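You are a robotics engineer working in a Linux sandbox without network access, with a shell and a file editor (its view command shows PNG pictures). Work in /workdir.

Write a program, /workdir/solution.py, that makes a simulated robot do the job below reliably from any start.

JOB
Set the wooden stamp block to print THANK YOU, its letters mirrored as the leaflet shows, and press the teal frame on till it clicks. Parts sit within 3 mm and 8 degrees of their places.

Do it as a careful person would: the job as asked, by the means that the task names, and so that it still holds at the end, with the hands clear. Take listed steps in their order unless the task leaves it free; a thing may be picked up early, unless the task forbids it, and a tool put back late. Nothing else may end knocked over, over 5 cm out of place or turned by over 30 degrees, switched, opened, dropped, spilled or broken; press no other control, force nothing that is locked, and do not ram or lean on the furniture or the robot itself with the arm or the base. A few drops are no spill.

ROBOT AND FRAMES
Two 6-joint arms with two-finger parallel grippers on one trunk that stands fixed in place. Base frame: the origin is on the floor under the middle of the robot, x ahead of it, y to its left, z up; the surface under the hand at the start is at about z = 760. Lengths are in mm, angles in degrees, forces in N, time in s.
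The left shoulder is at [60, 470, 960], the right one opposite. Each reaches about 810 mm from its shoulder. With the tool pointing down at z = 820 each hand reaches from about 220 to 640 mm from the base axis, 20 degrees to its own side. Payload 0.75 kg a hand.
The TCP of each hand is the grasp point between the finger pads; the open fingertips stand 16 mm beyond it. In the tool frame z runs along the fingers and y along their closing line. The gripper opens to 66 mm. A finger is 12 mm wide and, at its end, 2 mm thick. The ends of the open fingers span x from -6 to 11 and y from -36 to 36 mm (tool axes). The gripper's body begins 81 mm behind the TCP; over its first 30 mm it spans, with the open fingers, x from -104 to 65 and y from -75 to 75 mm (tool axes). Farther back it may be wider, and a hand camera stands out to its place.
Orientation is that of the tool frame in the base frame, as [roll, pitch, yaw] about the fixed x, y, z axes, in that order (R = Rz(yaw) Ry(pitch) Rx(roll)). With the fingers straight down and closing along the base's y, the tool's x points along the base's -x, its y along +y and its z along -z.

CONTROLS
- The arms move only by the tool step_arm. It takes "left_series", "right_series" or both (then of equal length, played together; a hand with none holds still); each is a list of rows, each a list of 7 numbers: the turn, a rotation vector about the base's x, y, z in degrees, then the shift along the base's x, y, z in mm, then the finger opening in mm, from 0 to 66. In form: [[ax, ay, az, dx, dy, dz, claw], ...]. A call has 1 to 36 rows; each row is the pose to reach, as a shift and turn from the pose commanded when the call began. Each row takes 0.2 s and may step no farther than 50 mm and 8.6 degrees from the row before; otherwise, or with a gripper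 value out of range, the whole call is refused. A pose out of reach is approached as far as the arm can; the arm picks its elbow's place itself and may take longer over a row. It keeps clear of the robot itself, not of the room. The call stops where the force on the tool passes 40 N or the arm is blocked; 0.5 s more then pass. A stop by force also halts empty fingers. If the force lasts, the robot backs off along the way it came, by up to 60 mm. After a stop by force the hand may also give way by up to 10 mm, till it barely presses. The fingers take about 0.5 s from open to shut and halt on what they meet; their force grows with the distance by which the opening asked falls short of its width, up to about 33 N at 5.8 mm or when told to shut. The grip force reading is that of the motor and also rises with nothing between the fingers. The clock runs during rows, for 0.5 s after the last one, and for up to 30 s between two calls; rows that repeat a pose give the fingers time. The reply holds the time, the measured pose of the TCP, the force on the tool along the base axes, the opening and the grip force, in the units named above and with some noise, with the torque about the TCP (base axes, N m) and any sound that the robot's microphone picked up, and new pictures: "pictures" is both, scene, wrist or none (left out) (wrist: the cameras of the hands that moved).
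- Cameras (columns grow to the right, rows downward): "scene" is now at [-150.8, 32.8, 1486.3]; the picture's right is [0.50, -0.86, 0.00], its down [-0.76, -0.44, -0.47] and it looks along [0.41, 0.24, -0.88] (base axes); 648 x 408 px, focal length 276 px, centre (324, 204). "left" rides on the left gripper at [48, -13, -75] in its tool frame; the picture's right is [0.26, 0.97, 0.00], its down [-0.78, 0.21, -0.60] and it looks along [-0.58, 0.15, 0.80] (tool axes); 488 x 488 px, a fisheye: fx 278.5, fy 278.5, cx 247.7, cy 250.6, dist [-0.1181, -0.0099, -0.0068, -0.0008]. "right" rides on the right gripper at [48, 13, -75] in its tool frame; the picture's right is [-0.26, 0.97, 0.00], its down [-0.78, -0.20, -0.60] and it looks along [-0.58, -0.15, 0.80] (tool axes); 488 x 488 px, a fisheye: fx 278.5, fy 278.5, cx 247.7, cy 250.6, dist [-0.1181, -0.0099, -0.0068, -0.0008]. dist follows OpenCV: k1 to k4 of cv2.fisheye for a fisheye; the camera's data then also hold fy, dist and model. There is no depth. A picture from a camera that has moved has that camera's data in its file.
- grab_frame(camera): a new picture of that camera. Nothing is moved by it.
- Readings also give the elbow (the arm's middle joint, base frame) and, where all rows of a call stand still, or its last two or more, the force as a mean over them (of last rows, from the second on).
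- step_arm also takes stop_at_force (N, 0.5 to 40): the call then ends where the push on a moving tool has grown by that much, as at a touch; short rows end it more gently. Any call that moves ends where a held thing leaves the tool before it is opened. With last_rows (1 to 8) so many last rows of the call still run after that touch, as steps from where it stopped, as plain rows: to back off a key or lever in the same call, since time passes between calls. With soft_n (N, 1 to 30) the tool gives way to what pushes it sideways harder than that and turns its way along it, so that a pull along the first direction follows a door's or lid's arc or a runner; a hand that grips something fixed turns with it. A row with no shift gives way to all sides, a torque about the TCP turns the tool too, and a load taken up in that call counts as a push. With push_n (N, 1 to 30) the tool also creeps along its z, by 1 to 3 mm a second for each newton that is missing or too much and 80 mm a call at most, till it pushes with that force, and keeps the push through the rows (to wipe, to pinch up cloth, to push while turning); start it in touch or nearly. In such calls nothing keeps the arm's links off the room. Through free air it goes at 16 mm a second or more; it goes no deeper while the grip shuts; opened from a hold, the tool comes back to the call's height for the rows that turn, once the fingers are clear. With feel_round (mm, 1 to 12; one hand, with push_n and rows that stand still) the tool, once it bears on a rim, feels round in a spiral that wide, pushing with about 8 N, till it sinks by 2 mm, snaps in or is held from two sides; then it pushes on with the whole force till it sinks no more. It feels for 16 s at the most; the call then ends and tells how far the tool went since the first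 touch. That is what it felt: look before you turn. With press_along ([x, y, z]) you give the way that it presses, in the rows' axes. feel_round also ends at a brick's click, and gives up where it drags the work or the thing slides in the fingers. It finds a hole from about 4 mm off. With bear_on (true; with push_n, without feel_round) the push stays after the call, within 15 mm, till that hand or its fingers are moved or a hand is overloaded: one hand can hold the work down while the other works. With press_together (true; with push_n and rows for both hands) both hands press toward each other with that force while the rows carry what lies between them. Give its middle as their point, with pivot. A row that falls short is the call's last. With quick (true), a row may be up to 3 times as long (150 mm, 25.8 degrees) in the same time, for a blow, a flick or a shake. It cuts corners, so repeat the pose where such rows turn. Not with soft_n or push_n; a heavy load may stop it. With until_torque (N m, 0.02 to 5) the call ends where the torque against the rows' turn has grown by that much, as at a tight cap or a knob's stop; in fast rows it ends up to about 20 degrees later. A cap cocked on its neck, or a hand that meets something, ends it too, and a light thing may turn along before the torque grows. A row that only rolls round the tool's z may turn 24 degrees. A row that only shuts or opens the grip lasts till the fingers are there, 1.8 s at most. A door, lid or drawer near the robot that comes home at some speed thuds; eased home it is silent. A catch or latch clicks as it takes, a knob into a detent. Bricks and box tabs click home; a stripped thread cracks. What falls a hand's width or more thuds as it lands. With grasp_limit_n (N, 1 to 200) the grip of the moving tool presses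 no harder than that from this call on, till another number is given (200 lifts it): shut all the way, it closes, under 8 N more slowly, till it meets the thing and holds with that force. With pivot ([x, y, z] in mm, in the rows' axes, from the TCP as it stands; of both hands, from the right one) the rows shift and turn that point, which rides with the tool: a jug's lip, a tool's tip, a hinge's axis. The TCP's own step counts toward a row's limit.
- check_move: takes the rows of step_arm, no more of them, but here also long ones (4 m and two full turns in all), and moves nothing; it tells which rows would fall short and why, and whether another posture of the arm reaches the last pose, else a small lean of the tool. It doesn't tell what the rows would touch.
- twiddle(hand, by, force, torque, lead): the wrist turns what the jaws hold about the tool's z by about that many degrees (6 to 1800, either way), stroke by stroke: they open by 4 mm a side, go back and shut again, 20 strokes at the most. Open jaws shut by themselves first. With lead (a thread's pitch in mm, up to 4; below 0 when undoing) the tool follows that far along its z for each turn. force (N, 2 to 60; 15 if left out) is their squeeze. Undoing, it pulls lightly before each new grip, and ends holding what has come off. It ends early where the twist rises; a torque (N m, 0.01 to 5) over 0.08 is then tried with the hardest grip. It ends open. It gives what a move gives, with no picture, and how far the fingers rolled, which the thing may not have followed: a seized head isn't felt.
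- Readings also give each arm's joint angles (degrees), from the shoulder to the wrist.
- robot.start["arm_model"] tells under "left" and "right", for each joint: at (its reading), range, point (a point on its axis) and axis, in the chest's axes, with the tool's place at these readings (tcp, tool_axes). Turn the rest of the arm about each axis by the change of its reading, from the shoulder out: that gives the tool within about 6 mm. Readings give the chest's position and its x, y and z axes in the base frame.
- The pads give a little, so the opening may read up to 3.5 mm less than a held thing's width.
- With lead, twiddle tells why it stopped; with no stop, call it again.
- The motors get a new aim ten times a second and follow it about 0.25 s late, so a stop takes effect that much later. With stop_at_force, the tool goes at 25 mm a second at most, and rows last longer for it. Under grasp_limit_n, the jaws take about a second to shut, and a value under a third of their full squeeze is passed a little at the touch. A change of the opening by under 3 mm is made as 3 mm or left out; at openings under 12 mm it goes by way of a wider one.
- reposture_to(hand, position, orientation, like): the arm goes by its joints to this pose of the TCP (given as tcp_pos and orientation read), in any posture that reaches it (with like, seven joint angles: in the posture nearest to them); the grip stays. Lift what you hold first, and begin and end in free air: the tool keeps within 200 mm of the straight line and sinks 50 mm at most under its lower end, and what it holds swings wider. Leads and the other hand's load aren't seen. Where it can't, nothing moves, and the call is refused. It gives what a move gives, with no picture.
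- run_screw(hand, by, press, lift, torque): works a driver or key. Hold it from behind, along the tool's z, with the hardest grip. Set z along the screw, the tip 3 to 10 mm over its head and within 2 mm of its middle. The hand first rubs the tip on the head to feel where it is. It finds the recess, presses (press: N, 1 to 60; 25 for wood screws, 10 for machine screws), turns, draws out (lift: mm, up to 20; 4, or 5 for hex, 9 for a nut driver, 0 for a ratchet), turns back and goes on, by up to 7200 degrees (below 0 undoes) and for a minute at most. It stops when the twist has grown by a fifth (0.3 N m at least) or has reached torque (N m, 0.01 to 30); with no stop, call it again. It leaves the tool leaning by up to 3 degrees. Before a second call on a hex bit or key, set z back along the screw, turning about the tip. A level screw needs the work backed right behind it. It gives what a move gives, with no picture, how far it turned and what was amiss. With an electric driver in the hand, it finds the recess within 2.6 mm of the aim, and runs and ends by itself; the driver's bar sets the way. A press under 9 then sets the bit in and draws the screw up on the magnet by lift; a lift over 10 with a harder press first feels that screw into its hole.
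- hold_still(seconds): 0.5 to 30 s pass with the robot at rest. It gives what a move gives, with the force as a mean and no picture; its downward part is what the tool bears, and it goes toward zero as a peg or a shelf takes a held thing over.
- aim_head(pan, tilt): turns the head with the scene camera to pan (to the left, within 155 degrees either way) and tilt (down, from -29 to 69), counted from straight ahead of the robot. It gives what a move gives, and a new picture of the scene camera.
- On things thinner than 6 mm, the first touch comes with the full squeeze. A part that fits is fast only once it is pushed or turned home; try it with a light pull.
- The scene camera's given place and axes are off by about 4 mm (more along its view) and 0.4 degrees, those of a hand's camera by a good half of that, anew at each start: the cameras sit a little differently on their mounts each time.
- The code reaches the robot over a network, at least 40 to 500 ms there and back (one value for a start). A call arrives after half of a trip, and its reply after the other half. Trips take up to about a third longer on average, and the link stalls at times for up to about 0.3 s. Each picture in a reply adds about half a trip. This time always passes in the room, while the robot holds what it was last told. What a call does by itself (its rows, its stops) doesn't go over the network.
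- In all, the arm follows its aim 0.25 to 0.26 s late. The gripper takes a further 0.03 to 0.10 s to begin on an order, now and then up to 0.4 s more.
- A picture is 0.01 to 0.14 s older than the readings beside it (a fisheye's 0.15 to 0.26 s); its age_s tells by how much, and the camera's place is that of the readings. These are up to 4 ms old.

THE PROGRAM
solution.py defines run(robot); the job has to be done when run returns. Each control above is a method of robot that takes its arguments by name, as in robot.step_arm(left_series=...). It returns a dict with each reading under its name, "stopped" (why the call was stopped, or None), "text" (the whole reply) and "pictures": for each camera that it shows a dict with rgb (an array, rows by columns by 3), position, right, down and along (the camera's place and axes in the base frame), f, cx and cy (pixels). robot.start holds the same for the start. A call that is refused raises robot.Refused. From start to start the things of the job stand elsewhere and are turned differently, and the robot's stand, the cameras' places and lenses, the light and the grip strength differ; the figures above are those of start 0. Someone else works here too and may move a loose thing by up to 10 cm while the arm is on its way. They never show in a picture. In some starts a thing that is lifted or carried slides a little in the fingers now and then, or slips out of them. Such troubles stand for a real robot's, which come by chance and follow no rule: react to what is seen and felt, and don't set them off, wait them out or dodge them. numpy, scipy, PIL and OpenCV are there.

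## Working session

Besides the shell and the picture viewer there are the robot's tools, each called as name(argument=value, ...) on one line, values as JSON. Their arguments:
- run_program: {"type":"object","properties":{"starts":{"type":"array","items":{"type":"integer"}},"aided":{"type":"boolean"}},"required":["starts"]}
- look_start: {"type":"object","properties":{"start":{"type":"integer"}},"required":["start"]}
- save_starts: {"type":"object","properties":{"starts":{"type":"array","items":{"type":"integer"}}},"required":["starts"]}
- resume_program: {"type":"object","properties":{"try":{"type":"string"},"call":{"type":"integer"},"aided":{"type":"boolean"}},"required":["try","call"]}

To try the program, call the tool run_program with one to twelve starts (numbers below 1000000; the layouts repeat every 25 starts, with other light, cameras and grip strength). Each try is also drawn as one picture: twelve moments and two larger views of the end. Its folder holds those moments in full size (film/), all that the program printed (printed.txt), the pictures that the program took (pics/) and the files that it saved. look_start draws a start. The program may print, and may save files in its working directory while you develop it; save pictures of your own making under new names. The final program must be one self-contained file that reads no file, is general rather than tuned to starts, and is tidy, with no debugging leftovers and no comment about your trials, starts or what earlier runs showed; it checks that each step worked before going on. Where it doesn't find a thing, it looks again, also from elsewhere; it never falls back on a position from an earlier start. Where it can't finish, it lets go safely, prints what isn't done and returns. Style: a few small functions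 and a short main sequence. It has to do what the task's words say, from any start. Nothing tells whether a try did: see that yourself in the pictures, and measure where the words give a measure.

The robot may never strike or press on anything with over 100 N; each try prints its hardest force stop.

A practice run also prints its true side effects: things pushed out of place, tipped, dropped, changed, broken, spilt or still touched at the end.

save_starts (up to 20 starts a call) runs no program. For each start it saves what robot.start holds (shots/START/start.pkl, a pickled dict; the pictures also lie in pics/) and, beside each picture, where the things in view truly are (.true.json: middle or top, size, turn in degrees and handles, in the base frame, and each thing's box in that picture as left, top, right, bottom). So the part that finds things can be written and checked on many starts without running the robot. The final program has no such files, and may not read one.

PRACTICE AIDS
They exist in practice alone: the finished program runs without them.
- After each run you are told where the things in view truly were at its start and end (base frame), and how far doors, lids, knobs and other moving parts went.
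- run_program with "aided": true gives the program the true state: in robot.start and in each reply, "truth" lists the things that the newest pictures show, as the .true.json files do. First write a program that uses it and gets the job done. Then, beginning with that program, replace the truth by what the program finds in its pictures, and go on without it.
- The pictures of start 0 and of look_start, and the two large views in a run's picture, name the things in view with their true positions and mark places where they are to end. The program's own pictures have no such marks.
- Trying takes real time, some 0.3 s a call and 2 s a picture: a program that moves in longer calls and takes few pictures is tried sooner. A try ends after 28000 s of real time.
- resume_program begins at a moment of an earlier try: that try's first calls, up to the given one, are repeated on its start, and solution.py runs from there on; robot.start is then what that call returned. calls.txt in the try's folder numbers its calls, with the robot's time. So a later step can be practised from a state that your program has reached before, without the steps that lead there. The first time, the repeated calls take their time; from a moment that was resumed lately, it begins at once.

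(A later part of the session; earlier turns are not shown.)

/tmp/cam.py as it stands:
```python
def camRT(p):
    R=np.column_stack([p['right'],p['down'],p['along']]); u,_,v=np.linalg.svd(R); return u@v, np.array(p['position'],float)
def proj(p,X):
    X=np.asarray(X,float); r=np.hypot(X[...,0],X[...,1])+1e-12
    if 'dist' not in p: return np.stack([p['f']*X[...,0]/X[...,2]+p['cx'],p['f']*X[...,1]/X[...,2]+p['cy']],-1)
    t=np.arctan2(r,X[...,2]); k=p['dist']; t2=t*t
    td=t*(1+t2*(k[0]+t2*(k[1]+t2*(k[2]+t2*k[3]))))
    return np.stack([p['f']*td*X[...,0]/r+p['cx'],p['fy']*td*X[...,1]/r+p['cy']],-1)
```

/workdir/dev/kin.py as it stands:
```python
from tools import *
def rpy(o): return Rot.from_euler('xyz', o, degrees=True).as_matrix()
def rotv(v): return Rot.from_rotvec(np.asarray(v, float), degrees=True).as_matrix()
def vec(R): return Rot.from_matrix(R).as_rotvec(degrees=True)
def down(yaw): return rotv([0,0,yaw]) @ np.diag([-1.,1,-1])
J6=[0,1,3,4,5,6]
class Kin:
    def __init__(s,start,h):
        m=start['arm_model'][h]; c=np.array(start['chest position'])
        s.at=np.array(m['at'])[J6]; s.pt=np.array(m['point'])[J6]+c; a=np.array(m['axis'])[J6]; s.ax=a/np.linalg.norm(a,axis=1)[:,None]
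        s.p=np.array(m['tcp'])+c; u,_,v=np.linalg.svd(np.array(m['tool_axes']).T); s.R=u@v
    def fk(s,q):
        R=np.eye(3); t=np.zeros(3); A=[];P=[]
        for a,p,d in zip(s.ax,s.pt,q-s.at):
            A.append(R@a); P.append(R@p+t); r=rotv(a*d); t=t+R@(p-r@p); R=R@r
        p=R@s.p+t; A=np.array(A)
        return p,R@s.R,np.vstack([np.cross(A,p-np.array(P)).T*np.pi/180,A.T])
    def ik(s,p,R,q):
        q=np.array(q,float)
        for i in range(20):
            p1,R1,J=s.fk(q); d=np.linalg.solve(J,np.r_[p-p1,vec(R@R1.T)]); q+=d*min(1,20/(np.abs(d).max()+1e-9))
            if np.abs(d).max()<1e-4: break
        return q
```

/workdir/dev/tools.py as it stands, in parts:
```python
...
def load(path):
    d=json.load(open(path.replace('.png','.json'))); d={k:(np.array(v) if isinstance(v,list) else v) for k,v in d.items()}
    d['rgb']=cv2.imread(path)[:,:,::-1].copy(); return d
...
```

View /workdir/start0/pics/000_scene.png

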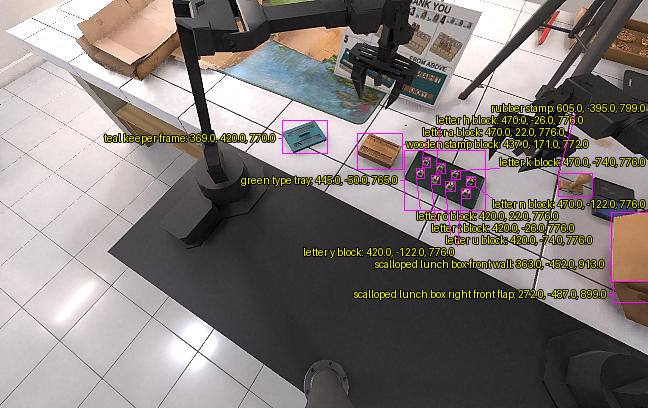

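```bash
cd /workdir; cat > /tmp/m.py <<'E'
import sys,cv2,numpy as np
out=sys.argv[1]; nc=int(sys.argv[2]); ims=[cv2.imread(f) for f in sys.argv[3:]]
h=max(i.shape[0] for i in ims); w=max(i.shape[1] for i in ims)
ims=[cv2.copyMakeBorder(i,0,h-i.shape[0],0,w-i.shape[1],0) for i in ims]
while len(ims)%nc: ims.append(ims[0]*0)
cv2.imwrite(out,np.vstack([np.hstack(ims[i:i+nc]) for i in range(0,len(ims),nc)]))
E
cd runs/009_start0/pics; python3 /tmp/m.py /tmp/a.png 3 089_left.png 093_left.png 096_left.png 100_left.png 103_left.png 107_left.png; cat ../../../shots/0/pics/000_scene.true.json | head -c 3500
```

```text
{"time_s": 0.0, "things": [{"name": "wooden stamp block", "centre": [437.0, 171.0, 772.0], "size": [118.0, 88.0, 24.0], "yaw": -90.0, "tilt": 0, "foot_top_z": [760.0, 784.0], "box": [357, 133, 402, 169]}, {"name": "letter a block", "centre": [470.0, 22.0, 776.0], "size": [18.0, 18.0, 24.0], "yaw": -90.0, "tilt": 0, "foot_top_z": [764.0, 788.0], "box": [422, 157, 430, 167]}, {"name": "letter h block", "centre": [470.0, -26.0, 776.0], "size": [18.0, 18.0, 24.0], "yaw": -90.0, "tilt": 0, "foot_top_z": [764.0, 788.0], "box": [436, 163, 445, 173]}, {"name": "letter k block", "centre": [470.0, -74.0, 776.0], "size": [18.0, 18.0, 24.0], "yaw": -90.0, "tilt": 0, "foot_top_z": [764.0, 788.0], "box": [451, 170, 460, 179]}, {"name": "letter n block", "centre": [470.0, -122.0, 776.0], "size": [18.0, 18.0, 24.0], "yaw": -90.0, "tilt": 0, "foot_top_z": [764.0, 788.0], "box": [466, 176, 475, 186]}, {"name": "letter o block", "centre": [420.0, 22.0, 776.0], "size": [18.0, 18.0, 24.0], "yaw": -90.0, "tilt": 0, "foot_top_z": [764.0, 788.0], "box": [416, 168, 424, 178]}, {"name": "letter t block", "centre": [420.0, -26.0, 776.0], "size": [18.0, 18.0, 24.0], "yaw": -90.0, "tilt": 0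, "foot_top_z": [764.0, 788.0], "box": [431, 175, 440, 184]}, {"name": "letter u block", "centre": [420.0, -74.0, 776.0], "size": [18.0, 18.0, 24.0], "yaw": -90.0, "tilt": 0, "foot_top_z": [764.0, 788.0], "box": [445, 181, 455, 191]}, {"name": "letter y block", "centre": [420.0, -122.0, 776.0], "size": [18.0, 18.0, 24.0], "yaw": -90.0, "tilt": 0, "foot_top_z": [764.0, 788.0], "box": [461, 188, 470, 198]}, {"name": "teal keeper frame", "centre": [369.0, 420.0, 770.0], "size": [125.0, 95.0, 21.0], "yaw": 148.0, "tilt": 0, "foot_top_z": [760.0, 781.0], "box": [282, 120, 327, 153]}, {"name": "green type tray", "centre": [445.0, -50.0, 765.0], "size": [220.0, 130.0, 10.0], "yaw": -90.0, "tilt": 0, "foot_top_z": [760.0, 770.0], "box": [404, 150, 485, 210]}, {"name": "scalloped lunch box front wall", "centre": [363.0, -452.0, 913.0], "handles": [[364.0, -463.0, 938.0]], "moves": "turns", "axis": [1.0, 0.04, 0.0], "pivot": [363.0, -437.0, 880.0], "now": 71.9, "shut_open": [0.0, 90.0], "box": [611, 212, 648, 281]}, {"name": "scalloped lunch box left front flap", "centre": [457.0, -479.0, 900.0], "moves": "turns", "axis": [-0.02, 0.41, -0.91], "pivot": [450.0, -449.0, 913.0], "now": 82.5, "shut_open": [0.0, 90.0]}, {"name": "scalloped lunch box right front flap", "centre": [272.0, -487.0, 899.0], "moves": "turns", "axis": [0.02, -0.41, 0.91], "pivot": [276.0, -456.0, 913.0], "now": 82.6, "shut_open": [0.0, 90.0], "box": [613, 281, 648, 302]}, {"name": "rubber stamp", "centre": [605.0, -395.0, 799.0], "size": [62.0, 32.0, 78.0], "yaw": -82.0, "tilt": 0, "foot_top_z": [760.0, 838.0], "handles": [[605.0, -395.0, 821.0]], "box": [558, 173, 592, 196]}, {"name": "scalloped lunch box", "centre": [365.0, -503.0, 820.0], "size": [177.0, 177.0, 1.0], "yaw": -178.0, "tilt": 42, "foot_top_z":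 [760.0, 880.0]}]}
```

View /tmp/a.png

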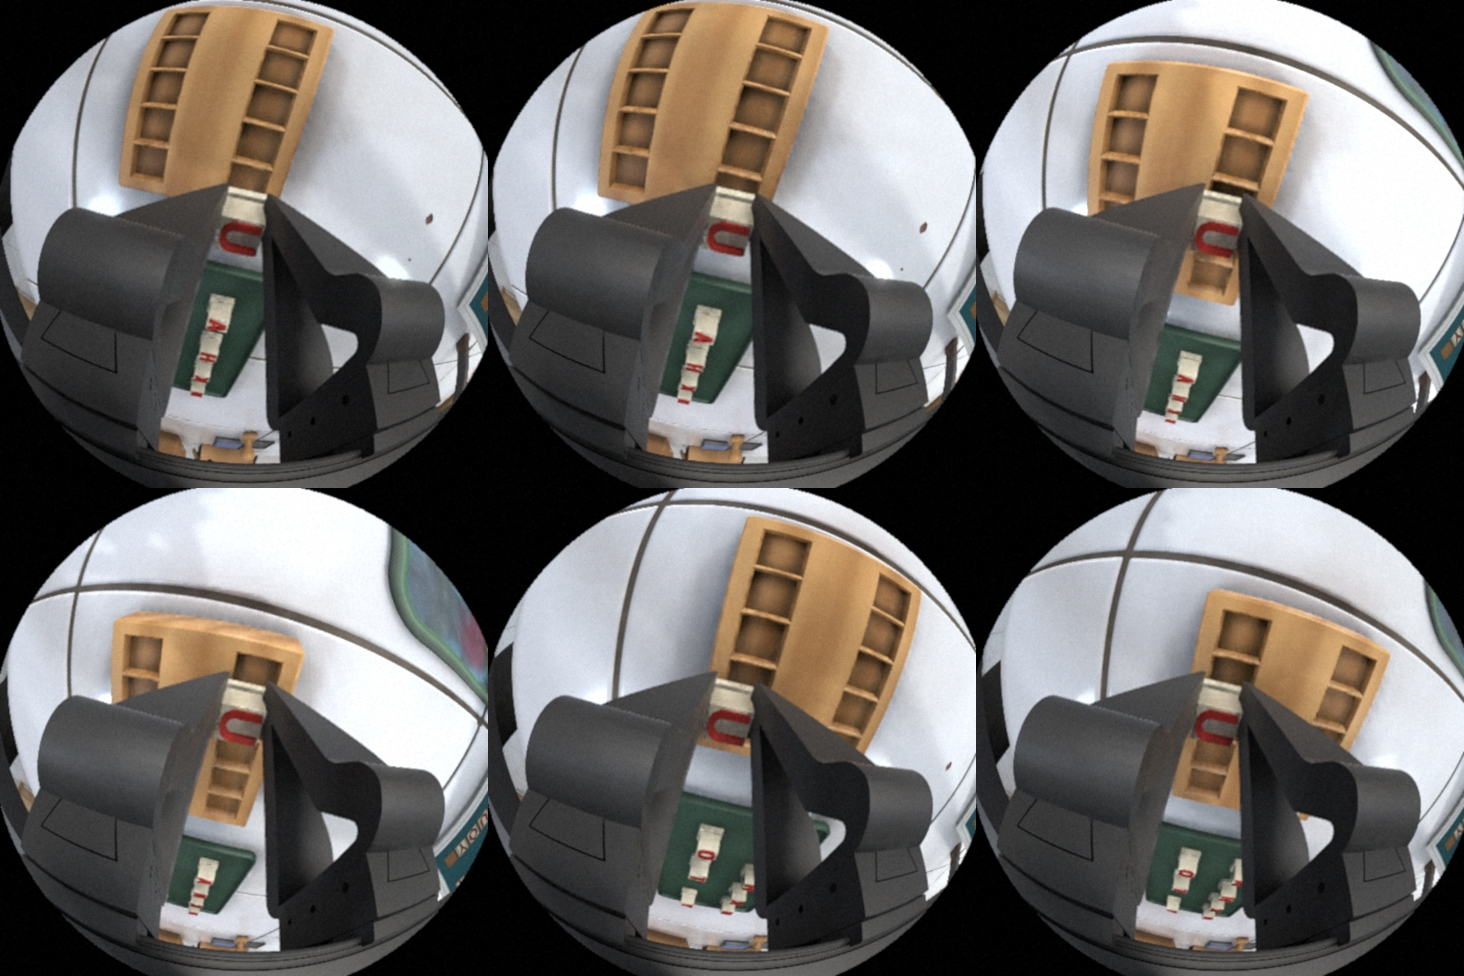

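```bash
cd /workdir; cat > /tmp/z.py <<'E'
import sys,cv2,numpy as np
out=sys.argv[1]; nc=int(sys.argv[2]); x0,y0,x1,y1,s=map(int,sys.argv[3].split(','))
ims=[cv2.resize(cv2.imread(f)[y0:y1,x0:x1],None,fx=s,fy=s,interpolation=cv2.INTER_CUBIC) for f in sys.argv[4:]]
while len(ims)%nc: ims.append(ims[0]*0)
cv2.imwrite(out,np.vstack([np.hstack(ims[i:i+nc]) for i in range(0,len(ims),nc)]))
E
cd runs; python3 /tmp/z.py /tmp/a.png 4 190,150,300,280,3 009_start0/pics/{024,029,031,034}_right.png 009_start0/pics/{081,083,086,096}_left.png 009_start1/pics/0{24,29,31,34}_right.png; ls 009_start1/pics/*png | tr '\n' ' '
```

```text
009_start1/pics/000_left.png 009_start1/pics/000_right.png 009_start1/pics/000_scene.png 009_start1/pics/004_right.png 009_start1/pics/006_right.png 009_start1/pics/009_right.png 009_start1/pics/012_right.png 009_start1/pics/014_right.png 009_start1/pics/017_right.png 009_start1/pics/020_right.png 009_start1/pics/024_right.png 009_start1/pics/029_right.png 009_start1/pics/032_right.png 009_start1/pics/034_right.png 009_start1/pics/037_right.png 009_start1/pics/048_right.png 009_start1/pics/050_right.png 009_start1/pics/055_right.png 009_start1/pics/057_right.png 009_start1/pics/060_right.png 009_start1/pics/062_right.png 009_start1/pics/064_left.png 009_start1/pics/067_left.png 009_start1/pics/069_left.png 009_start1/pics/072_left.png 009_start1/pics/075_left.png 009_start1/pics/079_left.png 009_start1/pics/084_left.png 009_start1/pics/086_left.png 009_start1/pics/089_left.png 009_start1/pics/092_left.png 009_start1/pics/096_left.png 009_start1/pics/099_left.png 009_start1/pics/103_left.png 009_start1/pics/107_left.png 009_start1/pics/110_left.png [ WARN:0@0.068] global loadsave.cpp:275 findDecoder imread_('009_start1/pics/031_right.png'): can't open/read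 file: check file path/integrity
Traceback (most recent call last):
  File "/tmp/z.py", line 3, in <module>
    ims=[cv2.resize(cv2.imread(f)[y0:y1,x0:x1],None,fx=s,fy=s,interpolation=cv2.INTER_CUBIC) for f in sys.argv[4:]]
                    ~~~~~~~~~~~~~^^^^^^^^^^^^^
TypeError: 'NoneType' object is not subscriptable
```

```bash
cd /workdir/runs; python3 /tmp/z.py /tmp/a.png 4 190,150,310,280,3 009_start0/pics/{024,029,031,034}_right.png 009_start0/pics/{081,083,086,096}_left.png 009_start1/pics/0{29,34}_right.png 009_start1/pics/0{84,99}_left.png
```

```text
(no output)
```

View /tmp/a.png

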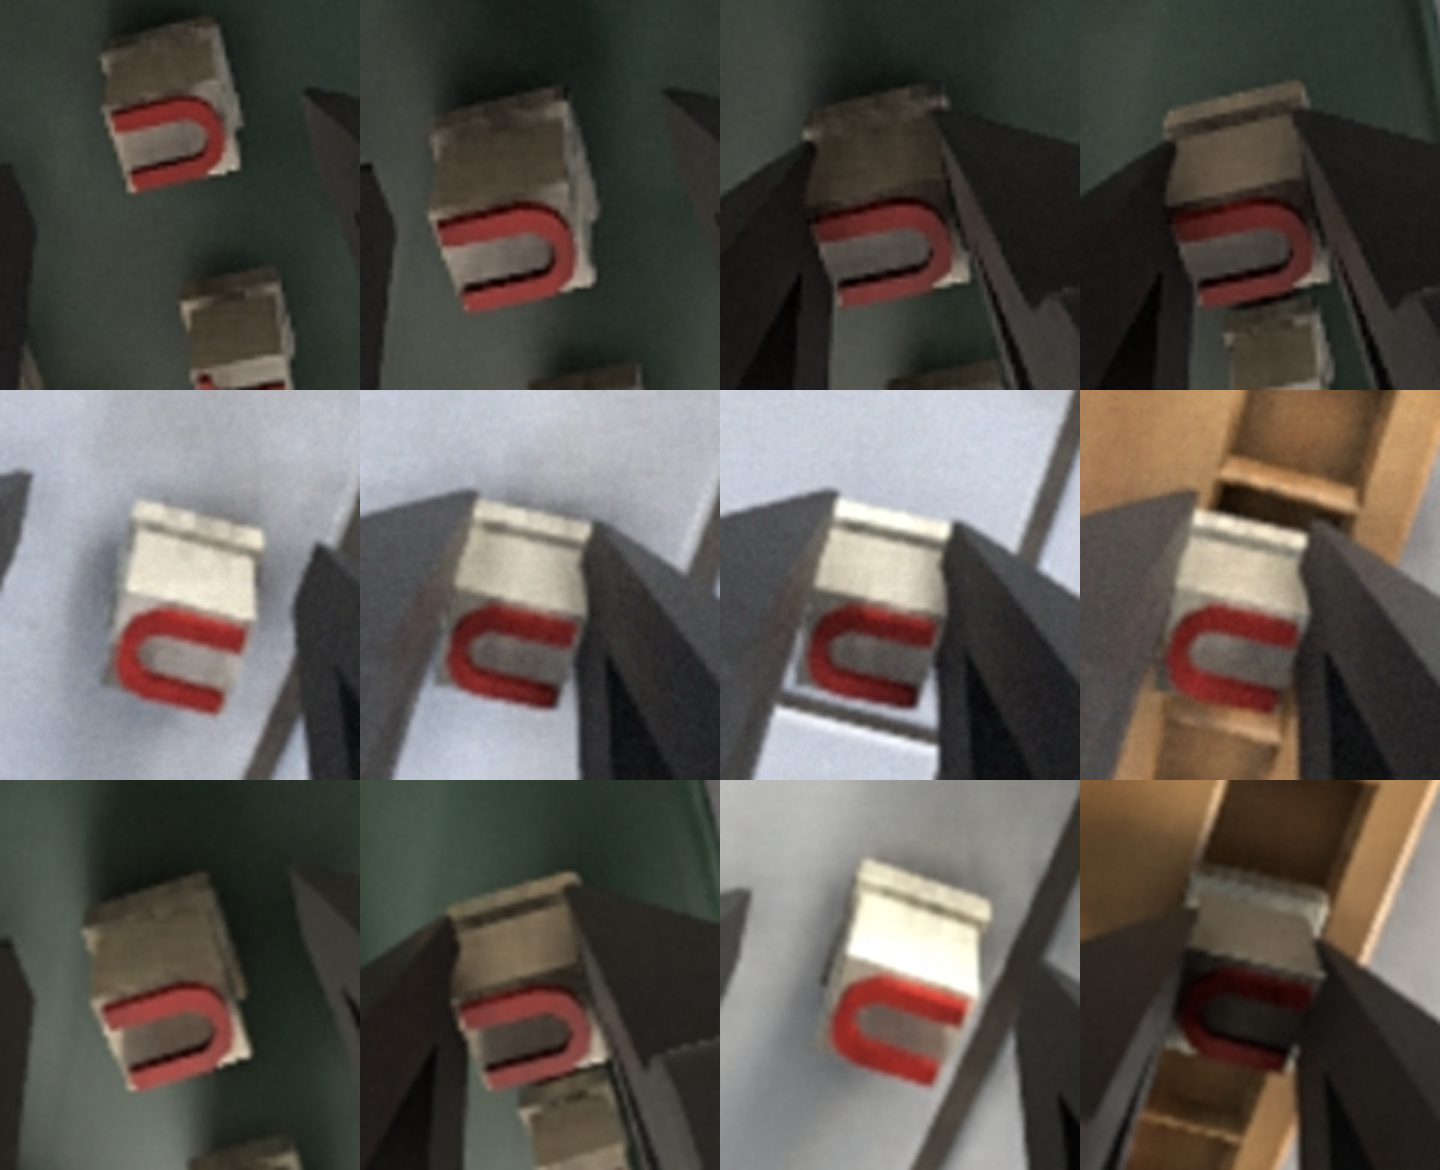

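```bash
cd /workdir/runs; python3 /tmp/m.py /tmp/a.png 3 009_start0/pics/0{53,55,60}_right.png 009_start0/pics/0{62,65,69}_left.png; cd ../dev; cat > /tmp/t.py <<'E'
import sys; sys.path.insert(0,'/workdir/dev')
from kin import *
L=pickle.load(open('/workdir/runs/009_start0/log.pkl','rb')); S=[e for e in L if 'claw' in e]
for i in range(14,22):
    e=S[i]; h=e['h']; r=e['rep']; p=r['pictures'][h]; Rc,tc=camRT(p); Rt=rpy(r[h+'_orientation']); tp=np.array(r[h+'_tcp_pos'])
    print(h,r[h+'_opening'],Rt.T@(tc-tp),(Rt.T@Rc).ravel().round(3))
print({k:v for k,v in p.items() if k!='rgb'}); print(r.keys()); print(r['text'])
E
python3 /tmp/t.py
```

```text
Traceback (most recent call last):
  File "/tmp/t.py", line 5, in <module>
    e=S[i]; h=e['h']; r=e['rep']; p=r['pictures'][h]; Rc,tc=camRT(p); Rt=rpy(r[h+'_orientation']); tp=np.array(r[h+'_tcp_pos'])
                                                                             ~^^^^^^^^^^^^^^^^^^
KeyError: 'right_orientation'
```

View /tmp/a.png

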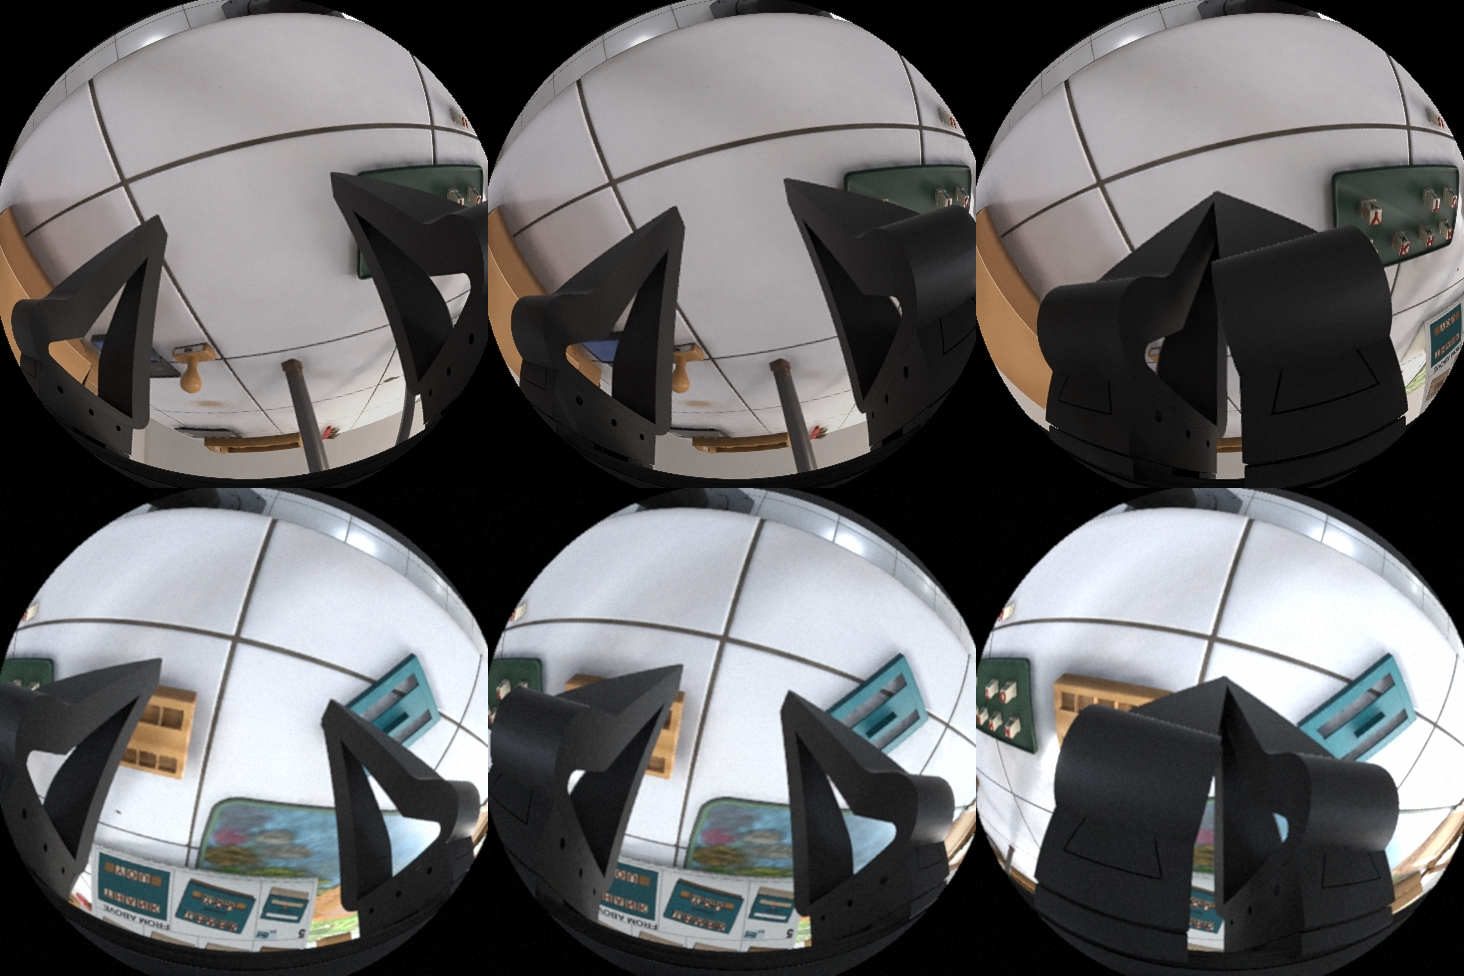

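```bash
cd /workdir/dev; cat > /tmp/t.py <<'E'
import sys; sys.path.insert(0,'/workdir/dev')
from kin import *
for st in (0,1):
  L=pickle.load(open(f'/workdir/runs/009_start{st}/log.pkl','rb'))
  last={}; out=[]
  for e in L:
    if 'claw' not in e: last[e['h']]=e['rep']; continue
    h=e['h']; r=last[h]; p=e['rep']['pictures'][h]; Rc,tc=camRT(p); Rt=rpy(r[h+'_orientation']); tp=np.array(r[h+'_tcp_pos'])
    out.append(dict(tag=e['tag'],h=h,pic=p,tp=tp,Rt=Rt,op=r[h+'_opening']))
    if e['tag']=='fing': print(h,r[h+'_opening'],Rt.T@(tc-tp),(Rt.T@Rc).ravel().round(3).tolist())
  pickle.dump(out,open(f'/tmp/p9_{st}.pkl','wb'))
print({k:v for k,v in p.items() if k!='rgb'}); print(e['rep'].keys()); print(r.keys()); print(r['text'])
E
python3 /tmp/t.py
```

```text
right 66.0 [ 47.69  13.13 -76.19] [-0.254, -0.777, -0.576, 0.967, -0.205, -0.15, -0.002, -0.595, 0.804]
right 40.0 [ 47.69  13.23 -76.19] [-0.254, -0.777, -0.576, 0.967, -0.205, -0.15, -0.001, -0.595, 0.804]
right 20.0 [ 47.72  13.16 -76.29] [-0.254, -0.777, -0.576, 0.967, -0.206, -0.15, -0.002, -0.595, 0.804]
right 0.0 [ 47.72  13.26 -76.19] [-0.255, -0.777, -0.576, 0.967, -0.206, -0.151, -0.001, -0.595, 0.804]
left 66.0 [ 48.73 -11.63 -75.19] [0.257, -0.777, -0.575, 0.966, 0.205, 0.155, -0.003, -0.596, 0.803]
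left 40.0 [ 48.73 -11.63 -75.29] [0.257, -0.777, -0.575, 0.966, 0.205, 0.155, -0.003, -0.596, 0.803]
left 20.0 [ 48.81 -11.72 -75.19] [0.258, -0.776, -0.575, 0.966, 0.206, 0.156, -0.003, -0.596, 0.803]
left 0.0 [ 48.81 -11.72 -75.19] [0.258, -0.776, -0.576, 0.966, 0.206, 0.156, -0.002, -0.596, 0.803]
right 66.0 [ 48.47  12.19 -75.83] [-0.256, -0.775, -0.577, 0.967, -0.206, -0.152, -0.001, -0.597, 0.802]
right 39.9 [ 48.3   12.31 -75.83] [-0.254, -0.775, -0.578, 0.967, -0.205, -0.151, -0.001, -0.597, 0.802]
right 20.1 [ 48.3   12.41 -75.83] [-0.254, -0.775, -0.578, 0.967, -0.204, -0.152, -0.001, -0.598, 0.802]
right 0.0 [ 48.27  12.39 -75.83] [-0.256, -0.775, -0.578, 0.967, -0.206, -0.152, -0.001, -0.598, 0.802]
left 66.0 [ 48.44 -13.44 -75.12] [0.257, -0.775, -0.577, 0.966, 0.206, 0.153, 0.0, -0.597, 0.802]
left 39.9 [ 48.15 -13.68 -74.91] [0.257, -0.775, -0.577, 0.966, 0.206, 0.153, -0.0, -0.597, 0.802]
left 20.1 [ 48.25 -13.68 -74.91] [0.257, -0.775, -0.577, 0.966, 0.206, 0.154, -0.0, -0.597, 0.802]
left 0.0 [ 48.15 -13.68 -74.91] [0.257, -0.776, -0.577, 0.966, 0.206, 0.154, -0.0, -0.597, 0.802]
{'position': array([319.8,  82.4, 890.4]), 'right': array([-0.12,  0.99,  0.02]), 'down': array([0.81, 0.09, 0.58]), 'along': array([ 0.58,  0.09, -0.81]), 'f': 278.5, 'cx': 247.7, 'cy': 250.6, 'fy': 278.5, 'dist': array([-0.12, -0.01, -0.01, -0.  ]), 'model': 'fisheye', 'age_s': 0.228}
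dict_keys(['stopped', 'text', 'taken', 'truth', 'pictures'])
dict_keys(['stopped', 'text', 'clock', 'left_tcp_pos', 'left_orientation', 'left_wrist_force', 'left_moment', 'left_opening', 'left_grasp_force', 'left_joint angles', 'left_elbow', 'right_tcp_pos', 'right_orientation', 'right_wrist_force', 'right_moment', 'right_opening', 'right_grasp_force', 'right_joint angles', 'right_elbow', "left joints allow a turn about the tool's z of", 'chest position', 'chest axes', 'head pan, tilt', 'truth', 'pictures'])
clock: 146.1
left_tcp_pos: [367.9, 90.5, 814.4]
left_orientation: [179.2, -1.2, 172.1]
left_wrist_force: [-2.9, 4.8, -6.9]
left_moment: [-0.22, -0.29, -0.04]
left_opening: 14.4
left_grasp_force: 32.9
left_joint angles: [50.9, 38.0, 0.0, 81.1, 0.3, 62.4, 42.8]
left_elbow: [206.0, 290.1, 1159.9]
right_tcp_pos: [328.0, -251.2, 899.8]
right_orientation: [-179.8, 0.0, -179.9]
right_wrist_force: [3.6, 3.1, -0.1]
right_moment: [-0.12, 0.17, -0.01]
right_opening: 0.0
right_grasp_force: 25.4
right_joint angles: [39.3, 5.6, 0.0, 115.1, -0.2, 59.4, 39.3]
right_elbow: [128.1, -414.0, 1253.0]
left joints allow a turn about the tool's z of: [210.0, -130.0]
chest position: [0.1, 0.0, 960.0]
chest axes: [[1.0, 0.0, 0.0], [0.0, 1.0, 0.0], [0.0, 0.0, 1.0]]
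head pan, tilt: [23.0, 57.7]
```

```bash
cd /workdir/dev; cat > /tmp/t.py <<'E'
import sys; sys.path.insert(0,'/workdir/dev')
from kin import *
from scipy.ndimage import map_coordinates, gaussian_filter1d
D=[(st,e) for st in (0,1) for e in pickle.load(open(f'/tmp/p9_{st}.pkl','rb')) if e['tag']=='fing']
keys=sorted({(st,e['h']) for st,e in D})
def cam(e):
    Rc,tc=camRT(e['pic']); return e['Rt'].T@Rc, e['Rt'].T@(tc-e['tp'])
e66=D[0][1]; e20=D[2][1]
def tri(obs):
    def f(x):
        r=[]
        for e,s,uv in obs:
            R,t=cam(e); r+=list(proj(e['pic'],(np.array([x[0],s*(e['op']/2+x[1]),x[2]])-t-[0,x[3],0])@R)-uv)
        return r
    s=least_squares(f,[0,0,10,0]); return s.x,s.fun
print(tri([(e66,-1,(157,214)),(e66,1,(330.5,172)),(e20,-1,(213,198)),(e20,1,(268.5,184))]))
print(tri([(e66,-1,(166.5,235)),(e66,1,(333,196)),(e20,-1,(221,220)),(e20,1,(274,207))]))
def ray(p,uv):
    x=(uv[0]-p['cx'])/p['f']; y=(uv[1]-p['cy'])/p['fy']; td=np.hypot(x,y); t=td; k=p['dist']
    for i in range(50): t=td/(1+t*t*(k[0]+t*t*(k[1]+t*t*(k[2]+t*t*k[3]))))
    return np.array([x/td*np.sin(t),y/td*np.sin(t),np.cos(t)])
R,t=cam(e66)
for s,uv in ((-1,(160,216)),(-1,(166.5,235)),(-1,(149,370)),(-1,(149,420)),(-1,(65,295)),(-1,(100,268)),(1,(331,175)),(1,(333,196)),(1,(405,385)),(1,(432,232)),(1,(380,200))):
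    d=R@ray(e66['pic'],uv); print(s,uv,t+d*(s*33-t[1])/d[1])
E
python3 /tmp/t.py; cd ../runs; python3 /tmp/z.py /tmp/a.png 1 0,140,488,440,3 009_start0/pics/055_right.png
```

```text
(array([ 9.46,  0.22, 13.47, -0.53]), array([ 0.21, -0.31,  0.28,  0.13, -0.31, -0.19, -0.17,  0.34]))
(array([-0.42,  0.2 , 13.79, -0.39]), array([ 0.23, -1.08,  0.42, -0.12, -0.4 ,  0.16, -0.21,  0.94]))
-1 (160, 216) [  7.29 -33.    15.47]
-1 (166.5, 235) [ -0.74 -33.    13.55]
-1 (149, 370) [-12.83 -33.   -40.78]
-1 (149, 420) [-16.86 -33.   -57.42]
-1 (65, 295) [ 24.19 -33.   -45.36]
-1 (100, 268) [ 18.81 -33.   -29.91]
1 (331, 175) [ 9.63 33.   10.51]
1 (333, 196) [ 0.54 33.   11.96]
1 (405, 385) [ -6.1   33.   -59.95]
1 (432, 232) [ 26.94  33.   -51.79]
1 (380, 200) [ 21.44  33.   -32.15]
```

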